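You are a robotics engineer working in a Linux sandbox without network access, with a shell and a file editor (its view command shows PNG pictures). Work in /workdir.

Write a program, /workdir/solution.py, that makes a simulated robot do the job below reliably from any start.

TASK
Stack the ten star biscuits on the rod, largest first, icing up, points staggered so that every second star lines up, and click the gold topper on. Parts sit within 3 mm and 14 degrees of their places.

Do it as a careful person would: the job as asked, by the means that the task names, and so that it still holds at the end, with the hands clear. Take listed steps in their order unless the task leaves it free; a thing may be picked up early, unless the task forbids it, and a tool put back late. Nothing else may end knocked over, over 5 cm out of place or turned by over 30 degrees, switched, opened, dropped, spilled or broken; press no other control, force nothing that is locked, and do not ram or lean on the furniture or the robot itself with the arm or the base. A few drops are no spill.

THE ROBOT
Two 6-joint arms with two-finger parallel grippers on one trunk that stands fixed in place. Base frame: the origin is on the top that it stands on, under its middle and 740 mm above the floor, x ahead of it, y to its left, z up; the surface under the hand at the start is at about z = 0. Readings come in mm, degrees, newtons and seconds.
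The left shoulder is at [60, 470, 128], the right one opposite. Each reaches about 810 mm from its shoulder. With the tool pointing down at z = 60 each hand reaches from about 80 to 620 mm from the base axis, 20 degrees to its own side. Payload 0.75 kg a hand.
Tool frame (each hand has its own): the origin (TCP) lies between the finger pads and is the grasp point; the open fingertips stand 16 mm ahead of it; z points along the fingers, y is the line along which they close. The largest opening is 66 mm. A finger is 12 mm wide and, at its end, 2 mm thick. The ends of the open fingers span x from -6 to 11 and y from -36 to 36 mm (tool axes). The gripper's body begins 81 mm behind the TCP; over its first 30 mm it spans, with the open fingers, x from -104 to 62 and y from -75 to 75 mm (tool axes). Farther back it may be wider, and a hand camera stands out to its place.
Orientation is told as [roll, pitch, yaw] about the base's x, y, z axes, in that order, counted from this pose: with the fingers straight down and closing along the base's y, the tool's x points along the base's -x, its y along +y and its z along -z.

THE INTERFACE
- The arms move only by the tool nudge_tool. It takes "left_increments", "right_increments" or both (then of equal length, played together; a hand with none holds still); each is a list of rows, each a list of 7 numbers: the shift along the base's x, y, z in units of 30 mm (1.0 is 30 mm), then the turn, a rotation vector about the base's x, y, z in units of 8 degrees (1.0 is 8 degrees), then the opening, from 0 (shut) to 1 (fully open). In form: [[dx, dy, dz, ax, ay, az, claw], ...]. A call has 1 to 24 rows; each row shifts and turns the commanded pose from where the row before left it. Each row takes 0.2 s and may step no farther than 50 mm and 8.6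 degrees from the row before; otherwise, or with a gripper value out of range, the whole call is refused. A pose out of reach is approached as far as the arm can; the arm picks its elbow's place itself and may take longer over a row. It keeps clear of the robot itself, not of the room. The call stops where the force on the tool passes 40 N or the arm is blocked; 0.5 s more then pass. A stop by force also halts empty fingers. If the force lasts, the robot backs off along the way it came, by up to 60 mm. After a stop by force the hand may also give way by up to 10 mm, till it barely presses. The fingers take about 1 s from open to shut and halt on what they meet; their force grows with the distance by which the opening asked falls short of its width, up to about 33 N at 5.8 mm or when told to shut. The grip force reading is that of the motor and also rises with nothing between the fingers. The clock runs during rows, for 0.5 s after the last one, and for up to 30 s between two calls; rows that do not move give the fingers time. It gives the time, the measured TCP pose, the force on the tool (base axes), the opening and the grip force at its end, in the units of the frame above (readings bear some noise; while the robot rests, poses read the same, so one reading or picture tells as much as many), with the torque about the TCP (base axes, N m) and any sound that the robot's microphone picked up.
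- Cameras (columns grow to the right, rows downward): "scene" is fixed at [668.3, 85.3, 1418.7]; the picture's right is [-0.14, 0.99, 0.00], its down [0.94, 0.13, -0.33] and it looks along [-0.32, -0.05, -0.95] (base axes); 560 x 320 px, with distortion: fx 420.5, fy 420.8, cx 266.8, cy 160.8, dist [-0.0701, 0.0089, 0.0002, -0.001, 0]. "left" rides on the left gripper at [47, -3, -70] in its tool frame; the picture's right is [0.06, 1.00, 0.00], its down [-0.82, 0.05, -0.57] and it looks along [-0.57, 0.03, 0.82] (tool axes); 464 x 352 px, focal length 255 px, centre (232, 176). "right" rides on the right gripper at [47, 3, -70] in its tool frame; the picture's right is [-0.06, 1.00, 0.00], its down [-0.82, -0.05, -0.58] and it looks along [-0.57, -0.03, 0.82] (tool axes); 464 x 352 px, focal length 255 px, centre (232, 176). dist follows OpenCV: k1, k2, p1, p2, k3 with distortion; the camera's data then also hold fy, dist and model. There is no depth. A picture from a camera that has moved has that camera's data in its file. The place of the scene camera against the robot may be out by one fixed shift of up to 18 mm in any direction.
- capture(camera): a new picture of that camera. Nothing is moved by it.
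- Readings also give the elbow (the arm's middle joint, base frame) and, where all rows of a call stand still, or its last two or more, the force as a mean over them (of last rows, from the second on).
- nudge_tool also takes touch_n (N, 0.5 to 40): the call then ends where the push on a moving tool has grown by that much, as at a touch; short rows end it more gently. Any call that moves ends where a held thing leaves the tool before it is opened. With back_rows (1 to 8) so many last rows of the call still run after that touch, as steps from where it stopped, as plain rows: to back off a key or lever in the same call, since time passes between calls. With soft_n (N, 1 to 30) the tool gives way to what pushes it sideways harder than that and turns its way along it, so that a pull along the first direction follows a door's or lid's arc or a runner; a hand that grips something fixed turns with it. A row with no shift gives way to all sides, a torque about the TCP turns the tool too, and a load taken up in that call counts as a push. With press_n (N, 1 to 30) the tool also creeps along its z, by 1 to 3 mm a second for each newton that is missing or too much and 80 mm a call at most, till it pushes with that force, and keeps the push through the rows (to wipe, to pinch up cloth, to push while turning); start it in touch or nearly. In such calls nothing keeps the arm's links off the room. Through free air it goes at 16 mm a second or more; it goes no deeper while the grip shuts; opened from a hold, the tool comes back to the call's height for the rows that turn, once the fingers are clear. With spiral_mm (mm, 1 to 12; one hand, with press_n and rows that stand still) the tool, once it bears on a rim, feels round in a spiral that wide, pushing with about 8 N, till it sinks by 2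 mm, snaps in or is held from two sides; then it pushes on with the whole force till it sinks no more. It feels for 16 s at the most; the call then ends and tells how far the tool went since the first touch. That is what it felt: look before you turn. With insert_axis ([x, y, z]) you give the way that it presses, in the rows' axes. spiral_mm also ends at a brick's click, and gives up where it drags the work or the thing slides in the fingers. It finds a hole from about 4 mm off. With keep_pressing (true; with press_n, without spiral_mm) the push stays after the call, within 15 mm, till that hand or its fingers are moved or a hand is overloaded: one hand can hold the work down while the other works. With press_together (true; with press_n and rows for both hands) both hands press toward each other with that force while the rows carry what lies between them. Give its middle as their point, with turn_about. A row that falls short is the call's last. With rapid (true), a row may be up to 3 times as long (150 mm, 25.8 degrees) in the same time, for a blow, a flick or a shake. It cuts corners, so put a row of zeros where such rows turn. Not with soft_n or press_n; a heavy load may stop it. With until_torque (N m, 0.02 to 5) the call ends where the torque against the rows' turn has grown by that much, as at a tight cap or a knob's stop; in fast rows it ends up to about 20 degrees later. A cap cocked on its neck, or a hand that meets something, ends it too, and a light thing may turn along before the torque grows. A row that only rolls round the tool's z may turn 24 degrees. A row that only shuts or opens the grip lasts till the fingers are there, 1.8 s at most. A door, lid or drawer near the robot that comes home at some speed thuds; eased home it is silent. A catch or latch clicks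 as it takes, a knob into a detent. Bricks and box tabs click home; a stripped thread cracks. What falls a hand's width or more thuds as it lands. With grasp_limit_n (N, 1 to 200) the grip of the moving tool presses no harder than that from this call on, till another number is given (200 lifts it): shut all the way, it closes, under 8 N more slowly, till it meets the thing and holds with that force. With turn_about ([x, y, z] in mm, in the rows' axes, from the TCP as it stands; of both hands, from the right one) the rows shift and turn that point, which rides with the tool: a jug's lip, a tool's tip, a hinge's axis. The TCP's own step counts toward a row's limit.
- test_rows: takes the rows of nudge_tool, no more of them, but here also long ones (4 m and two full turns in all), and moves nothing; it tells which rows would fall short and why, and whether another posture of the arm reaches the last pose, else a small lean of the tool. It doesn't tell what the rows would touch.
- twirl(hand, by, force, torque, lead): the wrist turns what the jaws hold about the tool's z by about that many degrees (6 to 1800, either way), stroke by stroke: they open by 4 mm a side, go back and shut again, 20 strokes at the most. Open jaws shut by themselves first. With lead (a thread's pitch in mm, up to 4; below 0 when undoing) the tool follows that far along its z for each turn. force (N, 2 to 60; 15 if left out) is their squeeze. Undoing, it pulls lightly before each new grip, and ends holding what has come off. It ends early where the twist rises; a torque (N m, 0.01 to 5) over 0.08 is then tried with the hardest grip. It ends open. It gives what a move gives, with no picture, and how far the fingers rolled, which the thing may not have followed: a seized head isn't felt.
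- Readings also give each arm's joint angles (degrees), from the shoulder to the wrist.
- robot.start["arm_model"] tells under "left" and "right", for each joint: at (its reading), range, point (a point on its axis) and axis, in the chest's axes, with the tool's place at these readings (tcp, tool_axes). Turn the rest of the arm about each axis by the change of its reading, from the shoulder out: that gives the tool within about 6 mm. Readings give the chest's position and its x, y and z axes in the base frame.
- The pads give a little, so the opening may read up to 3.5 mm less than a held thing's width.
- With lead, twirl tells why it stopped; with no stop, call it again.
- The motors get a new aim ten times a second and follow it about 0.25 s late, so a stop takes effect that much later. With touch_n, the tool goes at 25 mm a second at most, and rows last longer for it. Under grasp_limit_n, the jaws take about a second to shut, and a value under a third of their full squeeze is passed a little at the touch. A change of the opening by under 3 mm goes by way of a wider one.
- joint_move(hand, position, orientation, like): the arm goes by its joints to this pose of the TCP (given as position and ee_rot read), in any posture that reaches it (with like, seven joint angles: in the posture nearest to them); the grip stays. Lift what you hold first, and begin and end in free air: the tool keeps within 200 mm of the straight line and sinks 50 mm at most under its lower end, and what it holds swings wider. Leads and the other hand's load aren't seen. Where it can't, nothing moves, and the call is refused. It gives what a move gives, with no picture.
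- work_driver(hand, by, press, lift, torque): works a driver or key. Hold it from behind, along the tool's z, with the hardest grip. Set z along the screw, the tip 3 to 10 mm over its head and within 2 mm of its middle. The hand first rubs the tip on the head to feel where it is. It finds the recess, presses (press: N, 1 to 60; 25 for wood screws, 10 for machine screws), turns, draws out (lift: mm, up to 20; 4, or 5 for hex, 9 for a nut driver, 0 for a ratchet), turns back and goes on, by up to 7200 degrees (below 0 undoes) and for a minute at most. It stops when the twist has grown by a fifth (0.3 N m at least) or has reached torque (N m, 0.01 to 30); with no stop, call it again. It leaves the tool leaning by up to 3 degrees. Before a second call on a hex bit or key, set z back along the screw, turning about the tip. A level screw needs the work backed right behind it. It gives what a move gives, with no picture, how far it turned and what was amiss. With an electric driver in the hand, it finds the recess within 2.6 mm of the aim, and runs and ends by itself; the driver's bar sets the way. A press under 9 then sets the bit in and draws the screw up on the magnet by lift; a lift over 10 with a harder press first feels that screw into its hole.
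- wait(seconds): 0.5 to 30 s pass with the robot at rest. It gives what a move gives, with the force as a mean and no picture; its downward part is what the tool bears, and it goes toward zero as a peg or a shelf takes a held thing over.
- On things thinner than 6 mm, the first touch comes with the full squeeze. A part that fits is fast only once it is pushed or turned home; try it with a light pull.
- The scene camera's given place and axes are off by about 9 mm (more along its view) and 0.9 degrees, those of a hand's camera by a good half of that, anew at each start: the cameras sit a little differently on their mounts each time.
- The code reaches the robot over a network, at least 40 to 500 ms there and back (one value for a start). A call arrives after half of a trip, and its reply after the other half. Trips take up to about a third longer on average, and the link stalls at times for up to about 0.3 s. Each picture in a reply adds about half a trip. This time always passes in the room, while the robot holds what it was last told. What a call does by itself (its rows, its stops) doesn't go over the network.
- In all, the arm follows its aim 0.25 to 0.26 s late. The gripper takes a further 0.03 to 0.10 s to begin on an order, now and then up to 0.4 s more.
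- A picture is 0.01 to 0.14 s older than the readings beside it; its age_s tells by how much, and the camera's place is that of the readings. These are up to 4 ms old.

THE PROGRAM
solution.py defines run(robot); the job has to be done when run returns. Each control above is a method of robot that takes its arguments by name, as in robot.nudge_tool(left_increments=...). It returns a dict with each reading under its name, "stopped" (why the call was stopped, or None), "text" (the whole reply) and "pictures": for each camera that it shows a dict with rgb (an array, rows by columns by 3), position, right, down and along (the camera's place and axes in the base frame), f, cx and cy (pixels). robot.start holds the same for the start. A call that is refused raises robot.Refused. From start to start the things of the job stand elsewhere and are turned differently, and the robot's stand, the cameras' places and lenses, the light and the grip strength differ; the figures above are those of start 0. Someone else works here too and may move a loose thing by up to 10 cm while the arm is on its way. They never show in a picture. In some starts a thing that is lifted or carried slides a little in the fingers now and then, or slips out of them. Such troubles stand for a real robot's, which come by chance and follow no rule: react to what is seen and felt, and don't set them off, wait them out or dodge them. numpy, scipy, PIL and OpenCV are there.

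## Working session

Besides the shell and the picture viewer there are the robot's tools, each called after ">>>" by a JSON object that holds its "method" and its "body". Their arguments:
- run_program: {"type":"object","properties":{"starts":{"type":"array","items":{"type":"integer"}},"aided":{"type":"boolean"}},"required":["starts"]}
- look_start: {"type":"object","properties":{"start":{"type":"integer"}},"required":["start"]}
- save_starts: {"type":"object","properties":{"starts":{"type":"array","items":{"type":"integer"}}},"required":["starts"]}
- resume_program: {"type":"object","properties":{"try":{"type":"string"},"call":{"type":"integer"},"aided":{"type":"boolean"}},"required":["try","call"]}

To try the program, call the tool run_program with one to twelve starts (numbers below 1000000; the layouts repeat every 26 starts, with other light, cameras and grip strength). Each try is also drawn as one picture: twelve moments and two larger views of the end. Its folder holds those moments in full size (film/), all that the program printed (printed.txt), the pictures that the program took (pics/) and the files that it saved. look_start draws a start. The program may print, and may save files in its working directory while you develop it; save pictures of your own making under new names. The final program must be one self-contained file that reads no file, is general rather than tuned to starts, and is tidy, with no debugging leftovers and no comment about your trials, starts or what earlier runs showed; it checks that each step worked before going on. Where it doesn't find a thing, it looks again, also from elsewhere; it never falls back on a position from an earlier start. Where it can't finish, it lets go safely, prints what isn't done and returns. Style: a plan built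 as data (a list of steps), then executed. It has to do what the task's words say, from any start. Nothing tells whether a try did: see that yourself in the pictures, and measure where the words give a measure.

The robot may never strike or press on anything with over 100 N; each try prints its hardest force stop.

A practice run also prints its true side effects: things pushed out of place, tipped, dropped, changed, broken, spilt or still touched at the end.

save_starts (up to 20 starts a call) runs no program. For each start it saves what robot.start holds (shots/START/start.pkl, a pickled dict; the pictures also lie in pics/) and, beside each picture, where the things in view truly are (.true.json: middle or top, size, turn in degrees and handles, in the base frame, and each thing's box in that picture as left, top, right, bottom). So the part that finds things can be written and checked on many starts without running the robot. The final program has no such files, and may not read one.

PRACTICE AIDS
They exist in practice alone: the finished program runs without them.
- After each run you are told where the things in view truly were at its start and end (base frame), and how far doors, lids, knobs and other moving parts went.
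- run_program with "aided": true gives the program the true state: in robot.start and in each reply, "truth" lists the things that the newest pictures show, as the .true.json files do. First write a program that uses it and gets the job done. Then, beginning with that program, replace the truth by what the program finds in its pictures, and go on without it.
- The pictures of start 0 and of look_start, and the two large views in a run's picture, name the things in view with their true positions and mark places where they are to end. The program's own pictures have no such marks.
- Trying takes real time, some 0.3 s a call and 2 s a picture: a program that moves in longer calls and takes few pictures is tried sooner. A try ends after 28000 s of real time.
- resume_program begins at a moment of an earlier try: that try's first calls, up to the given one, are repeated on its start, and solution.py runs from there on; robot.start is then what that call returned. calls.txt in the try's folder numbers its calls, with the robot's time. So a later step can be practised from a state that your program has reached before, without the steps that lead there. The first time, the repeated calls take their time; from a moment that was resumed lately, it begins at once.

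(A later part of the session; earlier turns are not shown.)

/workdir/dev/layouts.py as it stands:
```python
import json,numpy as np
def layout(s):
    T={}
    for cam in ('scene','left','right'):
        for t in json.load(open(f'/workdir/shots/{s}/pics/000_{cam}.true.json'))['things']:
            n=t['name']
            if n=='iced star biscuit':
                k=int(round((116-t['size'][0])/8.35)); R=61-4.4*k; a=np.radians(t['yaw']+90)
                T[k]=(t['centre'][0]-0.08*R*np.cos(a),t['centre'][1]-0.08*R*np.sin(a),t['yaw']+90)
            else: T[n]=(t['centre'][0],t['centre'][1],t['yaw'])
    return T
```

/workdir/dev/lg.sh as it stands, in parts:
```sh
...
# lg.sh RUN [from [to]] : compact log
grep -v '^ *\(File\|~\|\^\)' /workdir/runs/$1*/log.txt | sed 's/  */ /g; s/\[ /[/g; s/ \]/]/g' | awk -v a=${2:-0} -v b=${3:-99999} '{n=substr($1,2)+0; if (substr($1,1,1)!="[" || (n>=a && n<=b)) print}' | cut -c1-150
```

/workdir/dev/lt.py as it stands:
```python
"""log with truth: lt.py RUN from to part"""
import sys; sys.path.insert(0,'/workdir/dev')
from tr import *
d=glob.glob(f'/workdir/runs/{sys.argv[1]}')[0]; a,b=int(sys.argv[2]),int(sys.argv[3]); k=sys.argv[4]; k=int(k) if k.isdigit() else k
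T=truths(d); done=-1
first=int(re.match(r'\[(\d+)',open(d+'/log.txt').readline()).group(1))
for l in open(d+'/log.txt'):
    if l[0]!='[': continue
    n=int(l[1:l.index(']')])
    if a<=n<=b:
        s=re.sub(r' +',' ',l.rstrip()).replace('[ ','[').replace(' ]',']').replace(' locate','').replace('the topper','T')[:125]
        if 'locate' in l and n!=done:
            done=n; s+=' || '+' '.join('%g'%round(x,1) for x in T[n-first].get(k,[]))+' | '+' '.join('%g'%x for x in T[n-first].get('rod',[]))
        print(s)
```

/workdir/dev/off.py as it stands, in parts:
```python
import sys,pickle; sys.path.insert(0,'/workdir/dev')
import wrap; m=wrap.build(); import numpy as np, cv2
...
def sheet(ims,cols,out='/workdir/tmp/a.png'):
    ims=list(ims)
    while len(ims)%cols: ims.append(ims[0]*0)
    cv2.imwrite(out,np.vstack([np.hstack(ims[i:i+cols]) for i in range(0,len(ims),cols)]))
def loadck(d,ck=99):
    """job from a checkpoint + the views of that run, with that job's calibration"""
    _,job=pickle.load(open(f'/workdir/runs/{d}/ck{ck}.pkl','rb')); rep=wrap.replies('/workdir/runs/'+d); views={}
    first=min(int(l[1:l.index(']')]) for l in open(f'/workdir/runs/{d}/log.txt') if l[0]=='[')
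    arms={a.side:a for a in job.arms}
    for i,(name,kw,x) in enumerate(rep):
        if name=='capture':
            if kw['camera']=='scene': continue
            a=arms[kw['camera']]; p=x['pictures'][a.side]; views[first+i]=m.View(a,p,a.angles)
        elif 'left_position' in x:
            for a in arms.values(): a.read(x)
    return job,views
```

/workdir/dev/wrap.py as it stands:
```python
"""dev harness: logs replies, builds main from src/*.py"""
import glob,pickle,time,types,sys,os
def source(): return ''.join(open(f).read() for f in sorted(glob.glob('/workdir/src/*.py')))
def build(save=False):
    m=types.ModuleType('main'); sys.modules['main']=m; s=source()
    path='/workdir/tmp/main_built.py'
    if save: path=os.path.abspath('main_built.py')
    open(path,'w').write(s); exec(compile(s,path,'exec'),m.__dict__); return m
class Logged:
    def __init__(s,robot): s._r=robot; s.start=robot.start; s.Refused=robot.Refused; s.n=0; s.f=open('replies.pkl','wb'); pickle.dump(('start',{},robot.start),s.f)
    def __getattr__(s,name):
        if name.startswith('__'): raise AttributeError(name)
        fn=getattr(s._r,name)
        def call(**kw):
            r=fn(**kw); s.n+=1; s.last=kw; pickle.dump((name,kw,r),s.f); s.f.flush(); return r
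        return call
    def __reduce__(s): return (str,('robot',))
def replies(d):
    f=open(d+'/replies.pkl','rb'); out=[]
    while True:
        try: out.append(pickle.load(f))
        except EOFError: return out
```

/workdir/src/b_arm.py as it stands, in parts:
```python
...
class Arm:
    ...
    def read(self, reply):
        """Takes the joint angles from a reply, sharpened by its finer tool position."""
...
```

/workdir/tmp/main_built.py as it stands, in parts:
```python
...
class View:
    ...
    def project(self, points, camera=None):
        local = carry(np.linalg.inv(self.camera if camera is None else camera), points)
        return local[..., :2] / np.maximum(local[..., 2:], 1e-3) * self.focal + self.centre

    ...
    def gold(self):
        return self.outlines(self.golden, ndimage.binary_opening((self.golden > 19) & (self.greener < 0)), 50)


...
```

```bash
cd /workdir; python dev/lt.py 047_start2 500 610 top | grep -v -e centre -e glide | cut -c1-175
```

```text
[500] T [207.1 -16.7 146.4 0.9 -0.2 -75.1] 1.00 in hand [8.9 0.1 -34.4 -0.1 -14.8 0.2] w 65.6 || 211 -15 166 104 0 | 211 -15 77 -78 0
[501] plunge 6.5 err [2.7 0.1 -4.2 0.6 1.7 -0.1] F [-3.2 11.6 2.6]
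[502] T [207.1 -16.7 146.3 1. -0.1 -75.1] 1.00 in hand [8.9 0.1 -34.5 -0.1 -14.7 0.2] w 65.6 || 211 -15 166 104 0 | 211 -15 77 -78 0
[503] plunge 8.5 err [2.8 0.1 -4.3 0.7 1.8 -0.1] F [-1.5 12.6 7.6]
[504] T [207.2 -16.8 146.4 1.3 -0. -75.1] 1.00 in hand [8.8 0. -34.3 -0.2 -14.4 0.2] w 65.6 || 211 -15 166 104 0 | 211 -15 77 -78 0
[504] PROBE T left False
[506] HEARD pop
[506] HEARD pop
[507] T [205.9 -17.1 163.4 -1.4 -0.4 -75.] 1.00 in hand [9.3 0.1 -34.2 -0.1 -14.9 0.2] w 65.6 || 209 -14 183 105 4 | 211 -15 77 -78 0
[508] plunge -5.5 err [-0.4 -2.2 4.8 -0. -0.9 0.] F [-2.8 8.4 0.]
[510] plunge -1.0 err [0.1 -0.2 2.9 0.3 -0.8 0.1] F [-2.8 13.9 1.2]
[511] plunge 2.5 err [0. 0. -3.6 0.4 0. 0.1] F [0.9 1.6 8.4]
[512] T [207.3 -17.3 147.4 -0.8 -0.5 -74.9] 1.00 in hand [9.6 0.1 -34.3 -0.2 -15.8 0.2] w 65.6 || 211 -15 168 105 2 | 211 -16 77 -78 0
[513] HEARD snap
[513] HEARD snap
[513] plunge 4.5 err [-0.2 0.1 -4.7 0.4 0.1 0.1] F [-1.1 1.1 10.4]
[514] T [207.3 -16.7 146.3 -0.1 -0.3 -74.9] 1.00 in hand [9.2 0. -34.4 -0.3 -15.2 0.2] w 65.6 || 211 -15 166 105 1 | 211 -15 77 -78 0
[515] plunge 6.5 err [-0.1 0.1 -4.8 0.4 0.2 0.1] F [-3. 13.1 3.]
[516] T [207.2 -16.8 146.5 -0. -0.2 -74.9] 1.00 in hand [9.1 -0. -34.1 -0.3 -15.2 0.2] w 65.6 || 211 -15 166 105 1 | 211 -16 77 -78 0
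[517] plunge 8.5 err [0. 0.2 -4.8 0.5 0.2 0.1] F [2.2 -3.2 16.2]
[518] T [207.2 -16.8 146.3 0.4 -0.1 -74.9] 1.00 in hand [9. -0.1 -34.3 -0.4 -14.7 0.2] w 65.6 || 211 -15 166 105 1 | 211 -16 77 -78 0
[518] PROBE T left False
[520] HEARD pop
[520] HEARD pop
[521] T [204.7 -16.8 163.3 -0.4 -0.3 -75.1] 0.98 in hand [9.4 0.1 -33.7 -0.2 -14.1 0.1] w 65.6 || 208 -14 183 104 2 | 211 -16 77 -78 0
[522] plunge -5.5 err [1.1 0.3 3.3 0.5 0.3 -0.] F [0.2 3.1 2.9]
[526] plunge -1.0 err [0.9 0.5 2.9 0.4 0.6 -0.] F [-1.4 14.4 -0.3]
[532] plunge 2.5 err [0.5 0.8 2.8 0.4 0.8 0.] F [2.1 -4.2 8.7]
[533] T [206.7 -16.5 153.5 -0.6 -0.5 -75.] 1.00 in hand [9.6 0.1 -34.2 -0.2 -15.6 0.1] w 65.6 || 210 -14 174 105 1 | 211 -16 77 -78 0
[533] PROBE T left False
[536] T [205.9 -14.4 164.9 0.3 0.1 -74.9] 0.98 in hand [9.2 0.1 -33.6 -0.1 -14. 0.1] w 65.6 || 209 -12 185 105 2 | 211 -15 77 -78 0
[537] plunge -5.5 err [-0.7 -1.5 4.2 -0.1 1.4 0.] F [-3.2 14.7 -3.6]
[541] plunge -1.0 err [1. -1.2 -0.8 -0.2 1.6 -0.1] F [-1.9 4.6 1.1]
[554] plunge 2.5 err [0.7 -1.1 -3.5 -0.3 1.8 -0.4] F [-2.8 6.3 1.4]
[555] T [207.3 -16.6 147.3 0.6 0.6 -75.4] 1.00 in hand [9.4 0.1 -33.8 -0.2 -15.2 0.1] w 65.6 || 211 -15 167 104 1 | 211 -15 77 -78 0
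[556] HEARD snap
[556] HEARD snap
[556] plunge 4.5 err [1. -1.2 -4.4 -0.3 1.9 -0.4] F [2.1 -9.7 12.7]
[557] T [207.1 -16.6 146.5 0.9 0.7 -75.4] 1.00 in hand [9. 0.1 -33.9 -0.2 -14.8 0.1] w 65.6 || 211 -15 166 104 1 | 211 -15 77 -78 0
[558] plunge 6.5 err [1. -1.2 -4.5 -0.3 1.9 -0.4] F [2.3 -10.6 18.6]
[559] T [207.1 -16.6 146.4 1. 0.8 -75.4] 1.00 in hand [9.1 0. -33.9 -0.3 -14.7 0.1] w 65.6 || 211 -15 166 104 1 | 211 -15 77 -78 0
[560] plunge 8.5 err [1.1 -1.3 -4.4 -0.3 1.7 -0.5] F [-1.4 8.2 9.5]
[561] T [207. -16.7 146.5 1.1 0.8 -75.5] 1.00 in hand [9. 0. -33.9 -0.3 -14.5 0.1] w 65.6 || 211 -15 166 104 0 | 211 -15 77 -78 0
[561] PROBE T left False
[563] HEARD pop
[563] HEARD pop
[564] T [206. -13.4 164. -1.1 -0.3 -75.3] 0.97 in hand [10. 0.1 -33.1 -0.2 -14.6 0.1] w 65.6 || 210 -10 183 104 4 | 211 -15 77 -78 0
[565] plunge -5.5 err [-0.1 0.2 5.4 0.1 -0.6 -0.2] F [-3.4 17. -1.1]
[566] plunge -1.0 err [0.4 0.3 5.3 0.1 -0.7 -0.2] F [-3.1 11.5 4.7]
[571] plunge 2.5 err [-0.4 0.2 5.2 0.2 -0.6 -0.3] F [1.3 -1.5 17.4]
[572] T [206.5 -13.2 155.7 -2.1 -0.7 -75.2] 1.00 in hand [10.1 0.1 -33.7 -0.2 -16.3 0.1] w 65.6 || 210 -10 176 104 3 | 211 -15 77 -78 0
[572] PROBE T left False
[573] TROUBLE T does not go onto the rod
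[574] grip 0.0 -> 9.0 32.9
[575] T [206.6 -13.4 157.7 -0. -0.3 -75.3] 0.98 in hand [10. 0.2 -33.6 -0.1 -15.4 0.1] w 65.6 || 210 -11 177 104 2 | 211 -15 77 -78 0
[577] T [207.5 -13. 169.6 1.6 -0.1 -75.2] 1.00 in hand [9.5 0.2 -33.1 0. -14.3 0.1] w 65.6 || 211 -11 189 104 1 | 211 -15 77 -78 0
[580] T [167.1 -28.2 171.2 -0.6 -0. -75.1] 0.95 in hand [10.1 0.1 -38.3 -0.4 -14.8 -0.2] w 9.0 || 171 -26 196 105 3 | 211 -15 77 -78 0
[582] T [252.5 -5.4 177.4 0.1 0.3 -75.4] 0.92 in hand [10. 0.1 -38.3 -0.5 -14.9 -0.4] w 9.0 || 256 -4 202 105 2 | 211 -15 77 -78 0
[582] rod [207.28 -15.78 151.81] share [0.86 0.92]
[585] rod [210.83 -13.63 152.74] share [0.97]
[585] LINEUP [207.28 -15.78 151.81] witness [89. -107. 288.] -139.0 -75.00000000000003
[587] T [207.1 -16.7 167. -2. -0.7 -74.9] 0.96 in hand [10. 0.1 -37.3 -0.5 -15.2 -0.4] w 65.6 || 211 -14 191 105 4 | 211 -15 77 -78 0
[588] plunge -5.5 err [-0.3 -0.3 4.2 0.2 -1. 0.1] F [0.8 0.1 5.]
[589] plunge -1.0 err [-0.5 -0.3 0.1 0.2 -0.5 0.1] F [1.2 -2.7 5.4]
[591] plunge 2.5 err [-0.4 -0.1 -1.2 0.3 -0.5 0.1] F [-2.9 14.8 0.1]
[592] T [206.9 -17.1 149.9 -1.6 -0.6 -74.9] 1.00 in hand [10.2 -0. -38.1 -0.6 -16.3 -0.3] w 65.6 || 210 -15 174 105 2 | 211 -15 77 -78 0
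[593] plunge 4.5 err [-0.8 0.1 -7.2 0.4 0. 0.1] F [0.9 0. 6.8]
[594] T [206.9 -16.5 144.6 -0.9 -0.4 -74.9] 1.00 in hand [9.8 -0.1 -37.5 -0.7 -16.2 -0.3] w 65.6 || 210 -15 169 105 2 | 211 -15 77 -78 0
[594] PROBE T left True
[595] T [206.9 -16.8 143.8 -1.4 -0.4 -74.9] 1.00 in hand [10.3 -0.2 -38.1 -0.8 -16.6 -0.3] w 65.6 || 211 -15 168 105 2 | 211 -15 77 -78 0
[596] HEARD snap
[596] HEARD snap
[596] plunge 10.9 err [0.7 -0.6 -9.9 -0. -1.1 0.1] F [-2. 12.5 1.3]
[597] T [206.7 -16.3 142.7 -0.8 -0.1 -74.8] 1.00 in hand [10.1 -0.2 -37.4 -0.9 -16.2 -0.3] w 65.6 || 211 -15 166 105 1 | 211 -15 77 -78 0
[598] plunge 12.1 err [0.8 -0.6 -9.1 -0.1 -0.8 0.2] F [1. -2.5 14.1]
[599] T [206.8 -16.4 142.7 -0.7 -0. -74.8] 1.00 in hand [10.2 -0.3 -37.3 -1. -16.1 -0.2] w 65.6 || 211 -15 166 105 1 | 211 -15 77 -78 0
[600] plunge 13.2 err [1. -0.7 -9.1 -0.1 -0.7 0.2] F [-2.5 12.4 6.9]
[601] T [206.7 -16.4 142.5 -0.7 0. -74.8] 1.00 in hand [10.1 -0.4 -37.6 -1.1 -16.1 -0.2] w 65.6 || 211 -15 166 105 1 | 211 -15 77 -78 0
[602] grip 40.0 -> 40.3 0.1
[605] T [206.6 -16.6 143. 0.4 0.2 -73.] 0.95 in hand [112.9 -7. -172.5 1.3 11.6 -112.8] w 65.6 || 211 -15 166 105 0 | 211 -15 77 -78 0
[605] === step 12 withdraw []
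```

```bash
cd /workdir; for s in 2 3 16 18 19 20 22 24 25; do echo "== $s"; n=$(grep "step 11" runs/047_start$s/log.txt | sed 's/\[\([0-9]*\)\].*/\1/'); python dev/lt.py 047_start$s $n 900 top | grep -e ' rod ' -e LINEUP -e TROUBLE -e PROBE -e HEARD -e ' grip 40' | uniq | cut -c1-110 | tr '\n' ';' | sed 's/PROBE T \(left\|right\)/P/g; s/HEARD //g; s/TROUBLE/!!/g'; echo; python dev/lt.py 047_start$s $n 900 top | grep '||' | tail -1 ; done
```

```text
== 2
[472] rod [207.07 -16.21 151.15] share [0.73 0.89];[475] rod [204.1 -16.25 152.68] share [0.73];[475] LINEUP [207.07 -16.21 151.15] witness [98. -106. 282.] -139.0 -75.00000000000003;[485] P False;[499] snap;[504] P False;[506] pop;[513] snap;[518] P False;[520] pop;[533] P False;[556] snap;[561] P False;[563] pop;[572] P False;[573] !! T does not go onto the rod;[582] rod [207.28 -15.78 151.81] share [0.86 0.92];[585] rod [210.83 -13.63 152.74] share [0.97];[585] LINEUP [207.28 -15.78 151.81] witness [89. -107. 288.] -139.0 -75.00000000000003;[594] P True;[596] snap;[602] grip 40.0 -> 40.3 0.1;
[605] T [206.6 -16.6 143. 0.4 0.2 -73.] 0.95 in hand [112.9 -7. -172.5 1.3 11.6 -112.8] w 65.6 || 211 -15 166 105 0 | 211 -15 77 -78 0
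== 3
[465] rod [177.77 18.44 151.5] share [0.73 0.89];[468] rod [180.1 22.05 152.24] share [1.];[468] LINEUP [177.77 18.44 151.5] witness [74. 96. 266.] 139.0 75.0;[478] P False;[479] !! T does not go onto the rod;[488] rod [177.88 18.31 151.69] share [0.49 0.7];[505] !! the rod is not where it was;[512] rod [177.7 18.44 155.42] share [0.7 0.7];[515] rod [176.31 19.53 152.16] share [0.95];[515] LINEUP [177.7 18.44 155.42] witness [91. 88. 265.] 139.0 59.99999999999999;[528] P True;[530] snap;[546] !! T does not click;[551] pop;[557] rod [176.91 19.02 152.62] share [0.86 0.89];[560] rod [179.96 16.69 152.79] share [1.];[560] LINEUP [176.91 19.02 152.62] witness [90. 117. 272.] 129.0 45.00000000000001;[569] P False;[578] P True;[580] snap;[592] !! T does not click;[595] pop;[602] !! T does not come up;
[602] T [174.1 19.9 165.8 -11.9 8. 44.3] 0.61 in hand [4.7 -0.1 -31.4 -0.3 -10.6 0.4] w 65.2 || 183 27 185 -135 3 | 184 23 77 34 0
== 16
[528] rod [290.37 -28.29 153.22] share [0.89 0.92];[531] rod [288.03 -27.59 152.46] share [1.];[531] LINEUP [290.37 -28.29 153.22] witness [191. -79. 254.] -149.0 -59.999999999999986;[541] P True;[543] snap;[550] grip 40.0 -> 40.4 0.0;[553] !! T has come loose;[561] pop;[566] rod [290.81 -27.79 151.57] share [0.76 0.59];[569] rod [291.17 -28.65 152.38] share [1.];[569] LINEUP [290.81 -27.79 151.57] witness [194. 27. 253.] 149.0 59.99999999999999;[577] P False;[587] P True;[589] snap;[595] grip 40.0 -> 40.4 0.0;
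[598] T [290.6 -28.1 142.8 0.8 -0.1 64.7] 0.90 in hand [87.3 1.2 -127.5 -0.3 10.6 94.5] w 65.9 || 290 -26 166 60 0 | 290 -26 77 -94 0
== 18
[488] rod [260.82 -3.98 149.45] share [0.38 0.32];[537] !! the stand is nowhere to be seen;[544] rod [260.45 -0.7 150.73] share [0.73 0.65];[547] rod [257.73 1.44 152.37] share [1.];[547] LINEUP [260.45 -0.7 150.73] witness [148. -63. 259.] -149.0 -75.00000000000003;[560] P True;[562] snap;[568] grip 40.0 -> 39.9 0.1;
[571] T [260.8 -0.8 140.7 -0.5 -0.1 -77.1] 1.00 in hand [100.9 -2.5 -140.5 0.6 11.6 -106.7] w 65.9 || 260 -5 166 103 0 | 260 -5 77 -91 0
== 19
[488] rod [264.64 72.79 151.97] share [0.35 0.81];[537] !! the stand is nowhere to be seen;[544] rod [264.79 72.43 151.82] share [0.32 0.57];[593] !! the stand is nowhere to be seen;[600] rod [264.9 72.5 152.11] share [0.38 0.59];[649] !! the stand is nowhere to be seen;[656] rod [264.67 72.36 151.61] share [0.35 0.62];[705] !! the stand is nowhere to be seen;[712] rod [266.33 70.26 151.75] share [0.49 0.81];[715] rod [265.39 72.15 152.55] share [1.];[715] LINEUP [266.33 70.26 151.75] witness [177. -39. 267.] -130.0 -59.999999999999986;[730] P True;[738] grip 40.0 -> 40.0 0.0;[741] !! T has come loose;
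[741] T [266.7 67.4 143.4 -0.3 -0.1 -59.] 0.83 in hand [108.9 0.2 -147.5 0.2 11.2 -108.6] w 65.6 || 268 70 166 120 0 | 268 70 77 84 0
== 20
[473] rod [275.87 -66.35 151.5] share [0.65 0.76];[476] rod [279.28 -67.6 153.04] share [1.];[476] LINEUP [275.87 -66.35 151.5] witness [168. 23. 261.] 139.0 59.99999999999999;[486] P False;[500] P True;[508] grip 40.0 -> 39.8 0.1;
[511] T [275.9 -66.2 142.4 0.2 0.1 62.2] 1.00 in hand [113.6 -0.6 -140.2 -1. 10.4 101.8] w 66.0 || 276 -72 166 -121 0 | 276 -71 77 -94 0
== 22
[487] rod [174.04 18.81 152.26] share [0.92 0.89];[490] rod [173.54 20.66 152.64] share [1.];[490] LINEUP [174.04 18.81 152.26] witness [94. -88. 273.] -130.0 -75.00000000000003;[497] P True;[499] snap;[505] grip 40.0 -> 40.0 0.0;
[508] T [173.7 18. 143.3 -0.4 0. -75.2] 0.87 in hand [103.5 6.6 -152.7 0.2 11.1 -124.4] w 65.9 || 172 14 166 105 0 | 172 14 77 -79 0
== 24
[465] rod [247.91 -32.94 153.84] share [0.84 0.95];[468] rod [248.53 -32.18 152.64] share [0.95];[468] LINEUP [247.91 -32.94 153.84] witness [122. -91. 266.] -149.0 -75.00000000000003;[477] snap;[478] P True;[486] grip 40.0 -> 40.2 0.1;[489] !! T has come loose;[497] pop;[502] rod [247.81 -33.45 153.54] share [0.78 0.89];[505] rod [246.67 -32.16 152.5] share [0.97];[505] LINEUP [247.81 -33.45 153.54] witness [153. 46. 253.] 139.0 59.99999999999999;[513] P False;[525] P False;[536] P False;[544] P False;[555] P False;[563] P False;[564] !! T does not go onto the rod;[573] rod [247.94 -33.03 153.11] share [0.84 0.86];[576] rod [249.39 -34.58 152.66] share [0.97];[576] LINEUP [247.94 -33.03 153.11] witness [152. 47. 258.] 139.0 59.99999999999999;[594] P True;[599] snap;[603] grip 40.0 -> 39.6 0.0;
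[606] T [247.9 -32.4 144.1 0.8 -0.3 67.8] 1.00 in hand [97.3 1.1 -135.5 -0.1 11.4 107.5] w 66.1 || 246 -32 166 -119 0 | 246 -32 77 -98 0
== 25
[468] rod [159.9 73.77 156.79] share [0.84 0.89];[469] !! the right camera gets no view of the rod;[475] rod [159.98 73.71 154.6] share [0.86 0.92];[476] !! the right camera gets no view of the rod;[482] rod [159.99 73.69 154.19] share [0.84 0.86];[483] !! the right camera gets no view of the rod;[489] rod [159.67 74. 155.49] share [0.84 0.89];[490] !! the right camera gets no view of the rod;[496] rod [159.81 73.98 155.63] share [0.84 0.81];[497] !! the right camera gets no view of the rod;
[496] T [205.3 84. 181.9 -0.4 0.2 -75.1] 0.90 in hand [9.6 -0.1 -37.7 -1. -17. -1.2] w 9.0 || 210 87 206 107 0 | 164 76 77 -95 0
```

```bash
cd /workdir; cat > tmp/x1.py <<'E'
import sys; sys.path.insert(0,'/workdir/dev')
from off import *
import re
ims=[]
for s,calls in ((2,(470,472,475)),(18,(486,488,547)),(19,(486,488,715)),(24,(463,465,468))):
    d=f'047_start{s}'; job,views=loadck(d,11); L=open(f'runs/{d}/log.txt').read()
    for n in calls:
        v=views[n]; p=v.project([job.room.tip-[0,0,8]])[0].astype(int)
        im=cv2.copyMakeBorder(v.rgb.astype(np.uint8)[:,:,::-1],60,60,60,60,0)[p[1]+20:p[1]+100,p[0]+10:p[0]+110]
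        im=cv2.resize(im,None,fx=4,fy=4,interpolation=cv2.INTER_CUBIC); cv2.putText(im,f'{s}:{n}',(5,18),0,.6,(0,0,255),2); ims.append(im)
sheet(ims,3)
E
python tmp/x1.py
```

```text
(no output)
```

View /workdir/tmp/a.png

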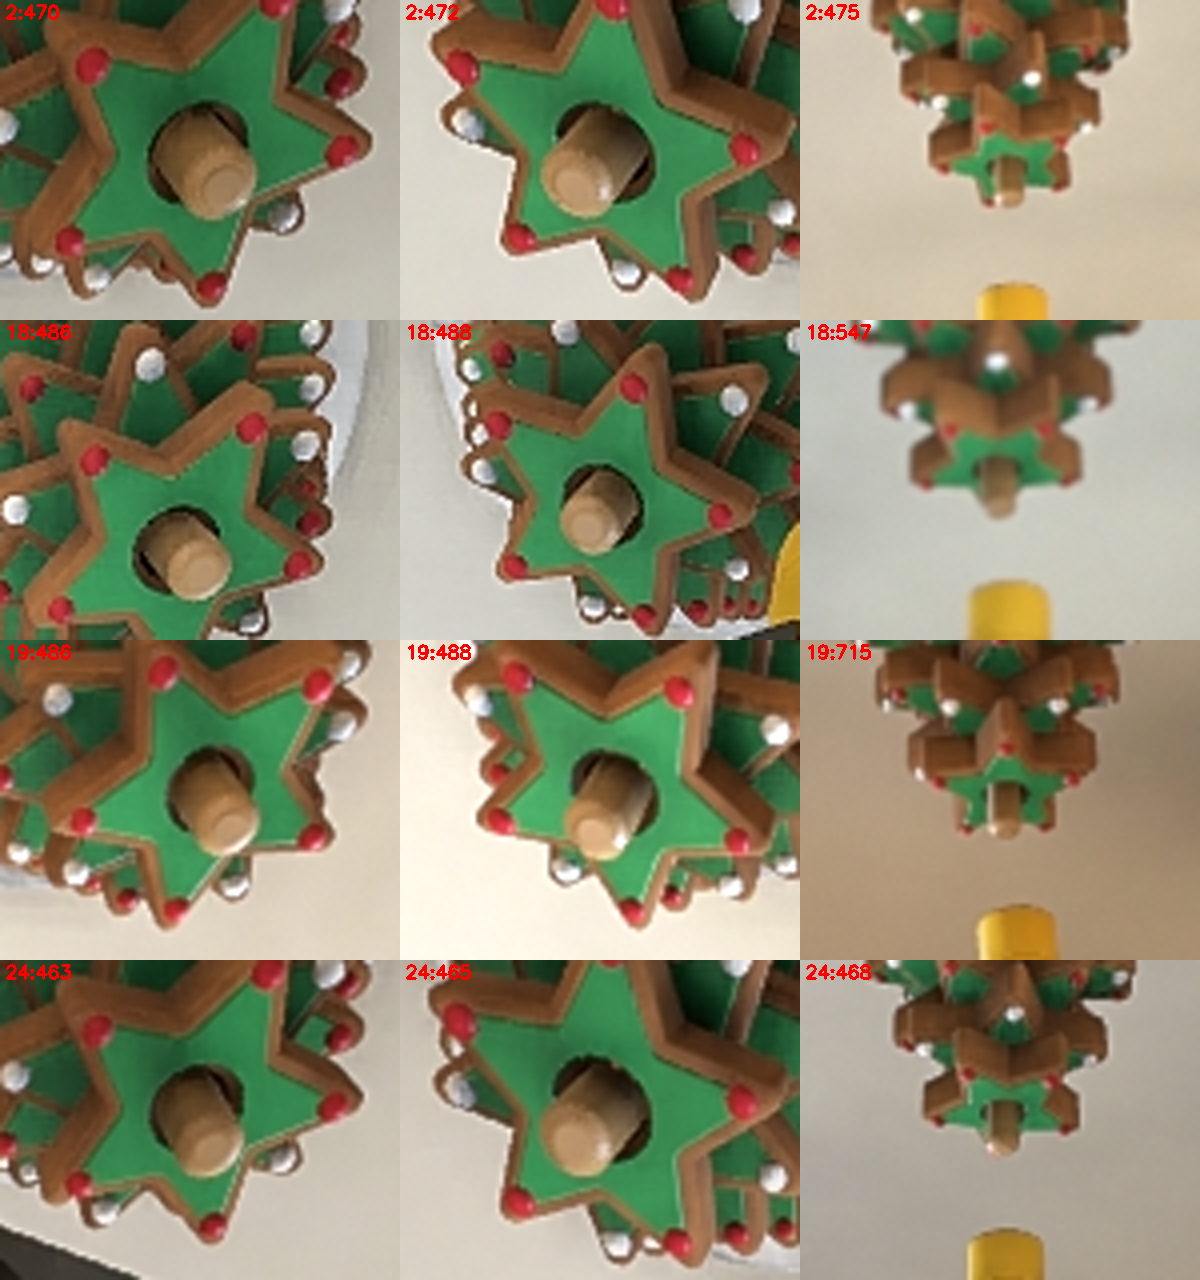

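```bash
cd /workdir; python dev/lt.py 047_start3 465 602 top | grep -v -e centre -e glide -e HEARD | sed 's/in hand/H/; s/ w 65.2//; s/err//' | cut -c1-165 | awk 'NR<9 || (NR>13 && NR<50) || NR>62'
```

```text
[465] T [135.5 25.9 170.8 -0.7 -0.6 74.8] 0.92 H [7.3 -0.4 -36.5 -1. -16. 0.3] w 9.4 || 142 30 195 -106 1 | 185 22 77 35 0
[465] rod [177.77 18.44 151.5] share [0.73 0.89]
[468] rod [180.1 22.05 152.24] share [1.]
[468] LINEUP [177.77 18.44 151.5] witness [74. 96. 266.] 139.0 75.0
[470] T [177.8 19.1 167.3 9.6 -2.3 74.9] 0.62 H [7.8 -0.3 -31.9 -1. -24.6 0.5] || 184 20 187 -105 2 | 185 22 77 35 0
[471] plunge -5.5  [0.9 0.5 3.3 0.3 -8.6 -0.] F [-0.7 -3.2 3.5]
[473] plunge -1.0  [0.7 -0.5 3. 0.3 -8.5 -0.2] F [-1.5 -6. 3.9]
[477] plunge 2.5  [1.5 -0.2 2.2 0.6 -8.4 -0.3] F [0.6 0.9 9.5]
[483] T [177.9 17.7 171.1 6.3 -1.2 74.7] 0.58 H [7.9 -0.3 -31.8 -1. -25. 0.6] || 185 20 192 -105 3 | 185 22 77 35 0
[486] T [221.6 11.5 170.6 -0.3 -0.3 60.5] 0.85 H [6.8 -0.3 -33.8 -1.2 -25.2 0.8] w 9.4 || 230 18 192 -120 9 | 185 22 77 35 0
[488] T [136. 36.9 176. -0.7 -0.6 60.2] 0.86 H [5.8 -0.5 -33.3 -1.5 -24.9 1.2] w 9.4 || 145 44 197 -121 9 | 185 22 77 35 0
[488] rod [177.88 18.31 151.69] share [0.49 0.7]
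[505] TROUBLE the rod is not where it was
[506] grip 0.0 -> 9.4 21.8
[507] T [306.5 -477.8 231.2 -3.1 -1.7 2.] 0.56 H [7.6 -0.3 -33.9 -1.2 -25.1 0.7] w 9.4 || 315 -473 254 -179 8 | 185 22 77 35 0
[510] T [209.1 -7.8 168.3 -1.5 0.7 59.9] 0.63 H [5.4 0. -33.1 -1. -24.8 0.7] w 9.4 || 218 0 189 -121 11 | 185 22 77 35 0
[512] T [133.1 38.1 179.8 -0.6 0.3 60.] 0.67 H [5.3 -0.4 -33.3 -0.9 -24. 0.7] w 9.4 || 142 45 200 -120 9 | 185 22 77 35 0
[512] rod [177.7 18.44 155.42] share [0.7 0.7]
[515] rod [176.31 19.53 152.16] share [0.95]
[515] LINEUP [177.7 18.44 155.42] witness [91. 88. 265.] 139.0 59.99999999999999
[517] T [176.7 16.5 174.9 -3.9 2.6 59.8] 0.55 H [5.2 -0.3 -28.5 -1. -17.7 0.6] || 184 21 191 -121 7 | 185 22 77 35 0
[518] plunge -5.5  [0.3 0.3 4.9 -0.2 5.9 -0.2] F [-0.2 -2.2 2.7]
[519] plunge -1.0  [1.3 0.2 3.8 -0.1 5.8 -0.3] F [1.8 2.8 8.9]
[527] plunge 2.5  [2.3 0. -4.7 -1.9 6.3 -0.] F [-0.7 -7.8 0.4]
[528] T [177.2 17.4 149.3 -11.9 4.8 59.7] 0.70 H [4.2 -0.3 -30.6 -1.1 -11.3 0.5] || 186 25 167 -121 8 | 185 22 77 35 0
[528] PROBE T right True
[529] T [177.3 17.6 148.5 -11.4 4.4 59.7] 0.67 H [4.7 -0.4 -31.3 -1.1 -11.9 0.5] || 186 25 166 -121 8 | 185 22 77 35 0
[531] plunge 10.9  [-1. 0.8 -7.9 -0.1 -0.1 0.1] F [-0.4 -5.6 5.]
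[532] T [176.3 17.8 148.9 4.5 -2.6 60.1] 0.68 H [4.5 -0.3 -30. -1. -17. 0.6] || 183 21 167 -120 1 | 184 22 77 35 1
[534] plunge 12.1  [-1. 0.1 -7. -0.2 0.1 -0.] F [-1.5 -11. 9.7]
[535] T [177.5 18.4 148.4 3.4 -2.2 60.] 0.70 H [5.7 -0.3 -29.6 -1. -21.1 0.7] || 184 22 166 -120 0 | 184 22 77 35 0
[537] plunge 13.2  [-1.1 0.1 -7.6 0.1 0.7 0.2] F [1.3 5.1 24.7]
[538] T [177.6 18.6 148.3 2.2 -1.2 60.2] 0.68 H [7. -0.3 -28.6 -1. -24.3 0.7] || 184 22 166 -120 0 | 184 22 77 35 0
[540] plunge 14.4  [0.1 0.3 -7.3 0.2 0.4 0.1] F [-3.8 -18.5 17.4]
[541] T [177.6 18.8 148.7 -3. 1.9 60.1] 0.74 H [7.2 -0.3 -27.8 -1. -21.1 0.7] || 185 23 166 -120 0 | 184 22 77 35 0
[543] plunge 15.5  [1.6 0.4 -7.3 -0. 0. -0.1] F [-5.3 -23.6 16.2]
[544] T [177.7 19.2 148.7 3.3 -2. 59.9] 0.67 H [6.5 -0.3 -27.6 -1. -25. 0.8] || 184 23 166 -121 0 | 184 23 77 35 0
[546] plunge 15.5  [0.5 0.4 -7.2 0.1 0.3 0.1] F [-3.7 -11.9 29.3]
[546] TROUBLE T does not click
[547] grip 0.0 -> 9.5 22.3
[548] T [177.3 18.5 148.5 -3.9 2.3 60.1] 0.85 H [6.1 -0.4 -27.4 -1.1 -20.7 0.7] || 184 23 166 -121 0 | 184 23 77 35 0
[550] T [178.4 20.6 149.1 -4.3 1.7 60.] 0.78 H [6.8 -0.4 -27.7 -1.1 -23.2 0.7] || 186 25 167 -121 1 | 185 24 78 35 1
[552] T [179.4 23.9 169.5 -1.1 -0.3 59.6] 0.62 H [7.2 -0.3 -25.4 -1. -27.5 0.8] || 186 27 186 -121 1 | 184 23 77 34 0
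[555] T [211.3 -6. 173.4 0.8 -0.3 45.1] 0.63 H [9.7 -0. -32.7 -0.5 -28. 0.7] w 9.9 || 219 -2 197 -136 1 | 184 23 77 34 0
[577] plunge 2.5  [-0.1 0. -2.3 0.4 -3.9 -0.3] F [-4.5 -14.6 -4.9]
[578] T [176. 18.1 147.4 -1.3 2. 44.7] 0.74 H [9.9 -0.2 -33.3 -0.4 -23.9 0.5] || 183 22 169 -136 3 | 184 23 77 34 0
[578] PROBE T right True
[579] T [176. 18.2 147.1 -1.4 2. 44.7] 0.75 H [10.1 -0.2 -33.6 -0.3 -23.9 0.5] || 183 22 169 -136 3 | 184 23 77 34 0
[580] plunge 10.9  [-0.4 -0.1 -9. 0.2 2.8 -0.3] F [-0.6 -2.3 6.1]
[581] T [176.6 18.6 144.7 -1.1 1.5 44.7] 0.80 H [9.8 -0.1 -32.6 -0.3 -24.7 0.5] || 183 22 166 -136 3 | 184 23 77 34 0
[582] plunge 12.1  [-0.1 0.1 -8. 0.4 1.9 -0.3] F [-0.4 -1.2 11.]
[583] T [176.5 18.7 144.6 -0.9 1.6 44.7] 0.80 H [9.8 -0.1 -32.6 -0.2 -24.9 0.5] || 183 22 166 -136 3 | 184 23 77 34 0
[584] plunge 13.2  [-0. 0.1 -8.1 0.5 1.8 -0.4] F [-1.6 -6.2 10.8]
[585] T [176.5 18.8 144.7 -0.8 1.6 44.6] 0.80 H [9.7 -0.1 -32.5 -0.2 -25. 0.5] || 183 22 166 -136 2 | 184 23 77 34 0
[586] plunge 14.4  [0.5 0.4 -8. 0.5 1.8 -0.4] F [4.2 9.8 22.8]
[587] T [176.4 19. 144.8 -1.9 2.7 44.6] 0.85 H [9.2 -0.1 -32.5 -0.2 -23.5 0.4] || 184 23 166 -136 0 | 184 23 77 34 0
[589] plunge 15.5  [1.5 0.2 -8.3 0.2 -0.3 -0.5] F [-0.6 -2.9 13.5]
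[590] T [176.6 19. 144.7 -1.7 2. 44.5] 0.64 H [7.8 -0.1 -32.8 -0.2 -20.7 0.4] || 184 23 166 -136 0 | 184 23 77 34 0
[592] plunge 15.5  [1.2 0.3 -8.3 -0.2 -0.3 -0.5] F [3.5 6.5 16.8]
[592] TROUBLE T does not click
[593] grip 0.0 -> 9.2 21.9
[594] T [176.6 19.1 144.7 -1.9 1.7 44.5] 0.61 H [6.8 -0.1 -32.8 -0.2 -17.8 0.4] || 184 23 166 -136 0 | 184 23 77 34 0
[596] T [178.1 20.3 163.6 0.8 -2.7 44.5] 0.56 H [8.2 -0.1 -30.1 -0.2 -24.5 0.5] || 184 23 183 -136 0 | 184 23 77 34 0
[598] T [176.7 20.5 163. -3. 0.5 44.6] 0.57 H [6.9 -0.1 -30.5 -0.2 -20.5 0.4] || 183 25 183 -136 1 | 184 23 77 34 0
[600] T [174.7 19.8 167.9 -9.7 6.6 44.4] 0.59 H [5. -0.1 -30.7 -0.3 -12.4 0.4] || 183 26 187 -136 2 | 184 23 77 34 0
[602] T [174.1 19.9 165.8 -11.9 8. 44.3] 0.61 H [4.7 -0.1 -31.4 -0.3 -10.6 0.4] || 183 27 185 -135 3 | 184 23 77 34 0
[602] TROUBLE T does not come up
```

```bash
cd /workdir; for a in "16 545 554" "19 730 742" "24 478 490" ; do set -- $a; python dev/lt.py 047_start$1 $2 $3 top | grep '||' | tail -2| cut -c1-165; done;  python dev/lt.py 047_start24 505 564 top | grep -e '||' -e PROBE| sed 's/in hand/H/; s/ w 66.1//; s/err//' | cut -c1-165
```

```text
[549] T [290.6 -28.9 144.2 -1.9 -1.1 -60.1] 0.81 in hand [6.1 -0.3 -36.5 -0.3 -12.4 1.5] w 66.2 || 290 -26 166 119 0 | 290 -26 77 -94 0
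[553] T [290.2 -28.6 144.7 0.1 0.5 -56.] 0.94 in hand [85.6 -4.8 -128.5 1.8 11.4 -86.4] w 66.2 || 290 -26 166 119 0 | 290 -26 77 -94 0
[737] T [266.3 68.3 141.6 -2. -0.9 -60.3] 0.96 in hand [12.9 -0.1 -43.1 -0.6 -19.4 -0.2] w 65.6 || 267 71 166 120 2 | 268 70 77 84 0
[741] T [266.7 67.4 143.4 -0.3 -0.1 -59.] 0.83 in hand [108.9 0.2 -147.5 0.2 11.2 -108.6] w 65.6 || 268 70 166 120 0 | 268 70 77 84 0
[485] T [247.2 -33.8 145. -0.3 0.5 -74.9] 1.00 in hand [9.8 -0.3 -38.1 -0.4 -15.1 0.8] w 65.2 || 246 -32 166 -75 0 | 246 -32 77 -98 0
[489] T [247.2 -34.1 145.6 -0.6 -0.1 -76.7] 1.00 in hand [108.7 -13.8 -144.9 0.4 11.2 -106.5] w 65.2 || 246 -32 166 -75 0 | 246 -32 77 -98 0
[507] T [246.5 -37.5 169.6 -0.5 0.4 60.1] 0.83 H [11.8 -0.1 -37.1 0. -14.3 -1.1] || 245 -36 190 -119 2 | 246 -32 77 -98 0
[513] T [248.1 -32.4 149.3 1.3 -1. 60.2] 0.91 H [13.3 -0.1 -37. -0.1 -17.5 -1.1] || 246 -32 171 -119 1 | 246 -32 77 -98 0
[513] PROBE T right False
[516] T [244.5 -35.7 170. -0.8 0.4 60.5] 0.87 H [12. -0.2 -37.2 -0.1 -14.8 -1.1] || 242 -34 191 -119 1 | 246 -32 77 -98 0
[525] T [247.5 -33.6 152.4 0.1 -0.4 60.6] 0.94 H [13.4 -0.2 -37.6 -0.2 -17.5 -1.] || 246 -32 174 -119 1 | 246 -32 77 -98 0
[525] PROBE T right False
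[528] T [246.9 -33.7 172.3 -0.6 0.7 60.5] 0.81 H [11.8 -0.2 -37.3 -0.2 -14.6 -0.9] || 245 -32 193 -119 1 | 246 -32 77 -98 0
[536] T [248.3 -32.1 152.7 -0.4 0.2 60.5] 0.96 H [12.8 -0.3 -37.5 -0.3 -17.3 -0.9] || 247 -30 174 -119 1 | 246 -32 77 -98 0
[536] PROBE T right False
[539] T [249.1 -33.5 170. -0.4 0.4 60.1] 0.79 H [12. -0.3 -36.8 -0.3 -14.7 -0.8] || 247 -32 191 -119 2 | 246 -32 77 -98 0
[544] T [248.3 -33.4 152.1 0.1 -0.1 60.] 0.85 H [13.3 -0.3 -37.4 -0.4 -17.5 -0.7] || 246 -32 174 -119 1 | 246 -32 77 -98 0
[544] PROBE T right False
[547] T [246. -34.5 169.5 -0.8 0.8 60.] 0.83 H [12. -0.4 -37.3 -0.4 -14.7 -0.7] || 244 -33 191 -119 1 | 246 -32 77 -98 0
[555] T [247.7 -32.3 152.5 -0.1 -0.4 60.1] 0.93 H [13.1 -0.4 -37.7 -0.5 -17.4 -0.6] || 246 -31 174 -119 1 | 246 -32 77 -98 0
[555] PROBE T right False
[558] T [245.3 -35.9 169.9 -0.6 0.6 60.] 0.83 H [11.8 -0.4 -37.5 -0.5 -14.8 -0.6] || 243 -34 191 -120 1 | 246 -32 77 -98 0
[563] T [248. -33.7 151.7 1.3 -1.1 60.] 0.83 H [12.9 -0.5 -37.8 -0.6 -18.2 -0.5] || 246 -32 173 -120 0 | 246 -32 77 -98 0
[563] PROBE T right False
```

```bash
cd /workdir; cat > tmp/x2.py <<'E'
import sys; sys.path.insert(0,'/workdir/dev')
from off import *
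import re
ims=[]
for s,calls in ((3,(470,517,528,541)),(24,(507,513,539,544)),(16,(549,553,598,598)),(19,(737,741,741,741))):
    d=f'047_start{s}'; job,views=loadck(d,11)
    for n in calls:
        v=views[n]; p=v.project([job.room.tip+[0,0,20]])[0].astype(int)
        pts=np.vstack([o for o,_ in v.gold()])
        im=cv2.copyMakeBorder(v.rgb.astype(np.uint8)[:,:,::-1],60,60,60,60,0)[p[1]+15:p[1]+115,p[0]+20:p[0]+100]
        im=cv2.resize(im,None,fx=4,fy=4,interpolation=cv2.INTER_CUBIC)
        for q in (pts-[p[0]-40,p[1]-45])*4: cv2.circle(im,(int(q[0]),int(q[1])),0,(255,0,0),-1)
        cv2.putText(im,f'{s}:{n}',(5,18),0,.6,(0,0,255),2); ims.append(im)
sheet(ims[:12],4)
E
python tmp/x2.py
```

```text
(no output)
```

View /workdir/tmp/a.png

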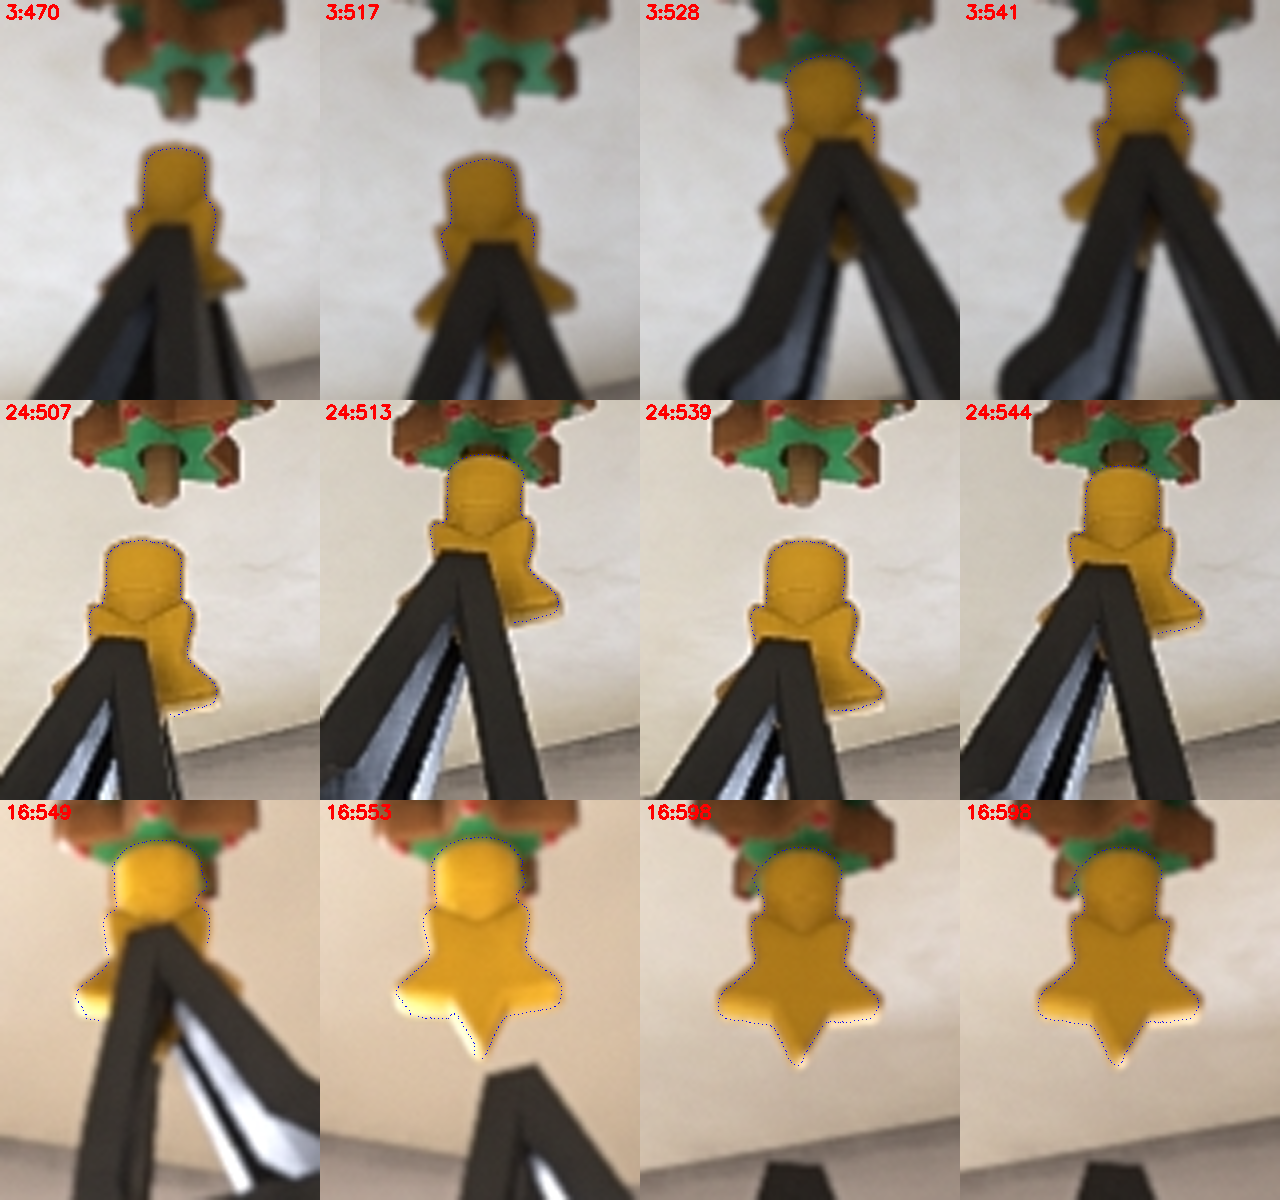

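```bash
cd /workdir; cat > tmp/x3.py <<'E'
import sys; sys.path.insert(0,'/workdir/dev')
from off import *
for s,n,dy in ((3,470,0),(3,470,25),(24,507,-3),(16,553,38)):
    job,views=loadck(f'047_start{s}',11); v=views[n]; p=v.project([job.room.tip+[0,0,20]])[0].astype(int)
    y=p[1]+dy; xs=slice(p[0]+2+(10 if dy>20 else 0),p[0]+20+(10 if dy>20 else 0))
    print(s,n,y); print(v.rgb[y,xs].T.astype(int)); print(v.golden[y,xs].round().astype(int))
E
python tmp/x3.py
```

```text
3 470 129
[[153 152 151 148 145 144 139 136 128 131 166 209 223 221 218 217 217 218]
 [109 109 108 105 102 101  98  96  92 103 150 202 221 220 217 216 216 217]
 [ 26  27  26  24  23  23  21  24  34  66 135 200 224 222 218 215 216 217]]
[32 32 32 31 30 30 30 27 20 11  3 -2 -3 -2 -1  0  0  0]
3 470 154
[[ 90  93  95  96  97 102 101  98 114 160 202 216 216 215 215 214 213 212]
 [ 65  67  69  70  71  77  78  79 102 154 200 216 215 214 213 213 213 211]
 [ 23  22  23  25  29  39  47  57  90 149 199 216 215 215 214 214 214 213]]
[15 17 17 17 15 13  9  6  2  1  0  0  0 -1 -1 -1 -1 -2]
24 507 131
[[195 189 176 165 237 232 224 222 223 221 221 223 223 221 222 220 220 220]
 [139 136 128 129 216 222 217 216 217 215 215 216 216 215 216 214 215 215]
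 [ 32  34  45  76 192 211 210 208 208 205 205 207 208 206 207 205 206 205]]
[42 40 31 17  6  3  1  2  3  4  4  3  2  3  3  3  3  4]
16 553 163
[[ 55  53  54  53  55  56  56  56  57  57  57  57  58  77 121 167 196 205]
 [ 50  48  49  49  50  50  50  50  51  51  51  51  50  67 106 149 175 182]
 [ 46  43  44  43  45  46  46  46  47  47  47  45  42  56  91 129 152 157]]
[0 1 1 2 1 0 0 0 0 0 0 1 2 3 3 5 5 6]
```

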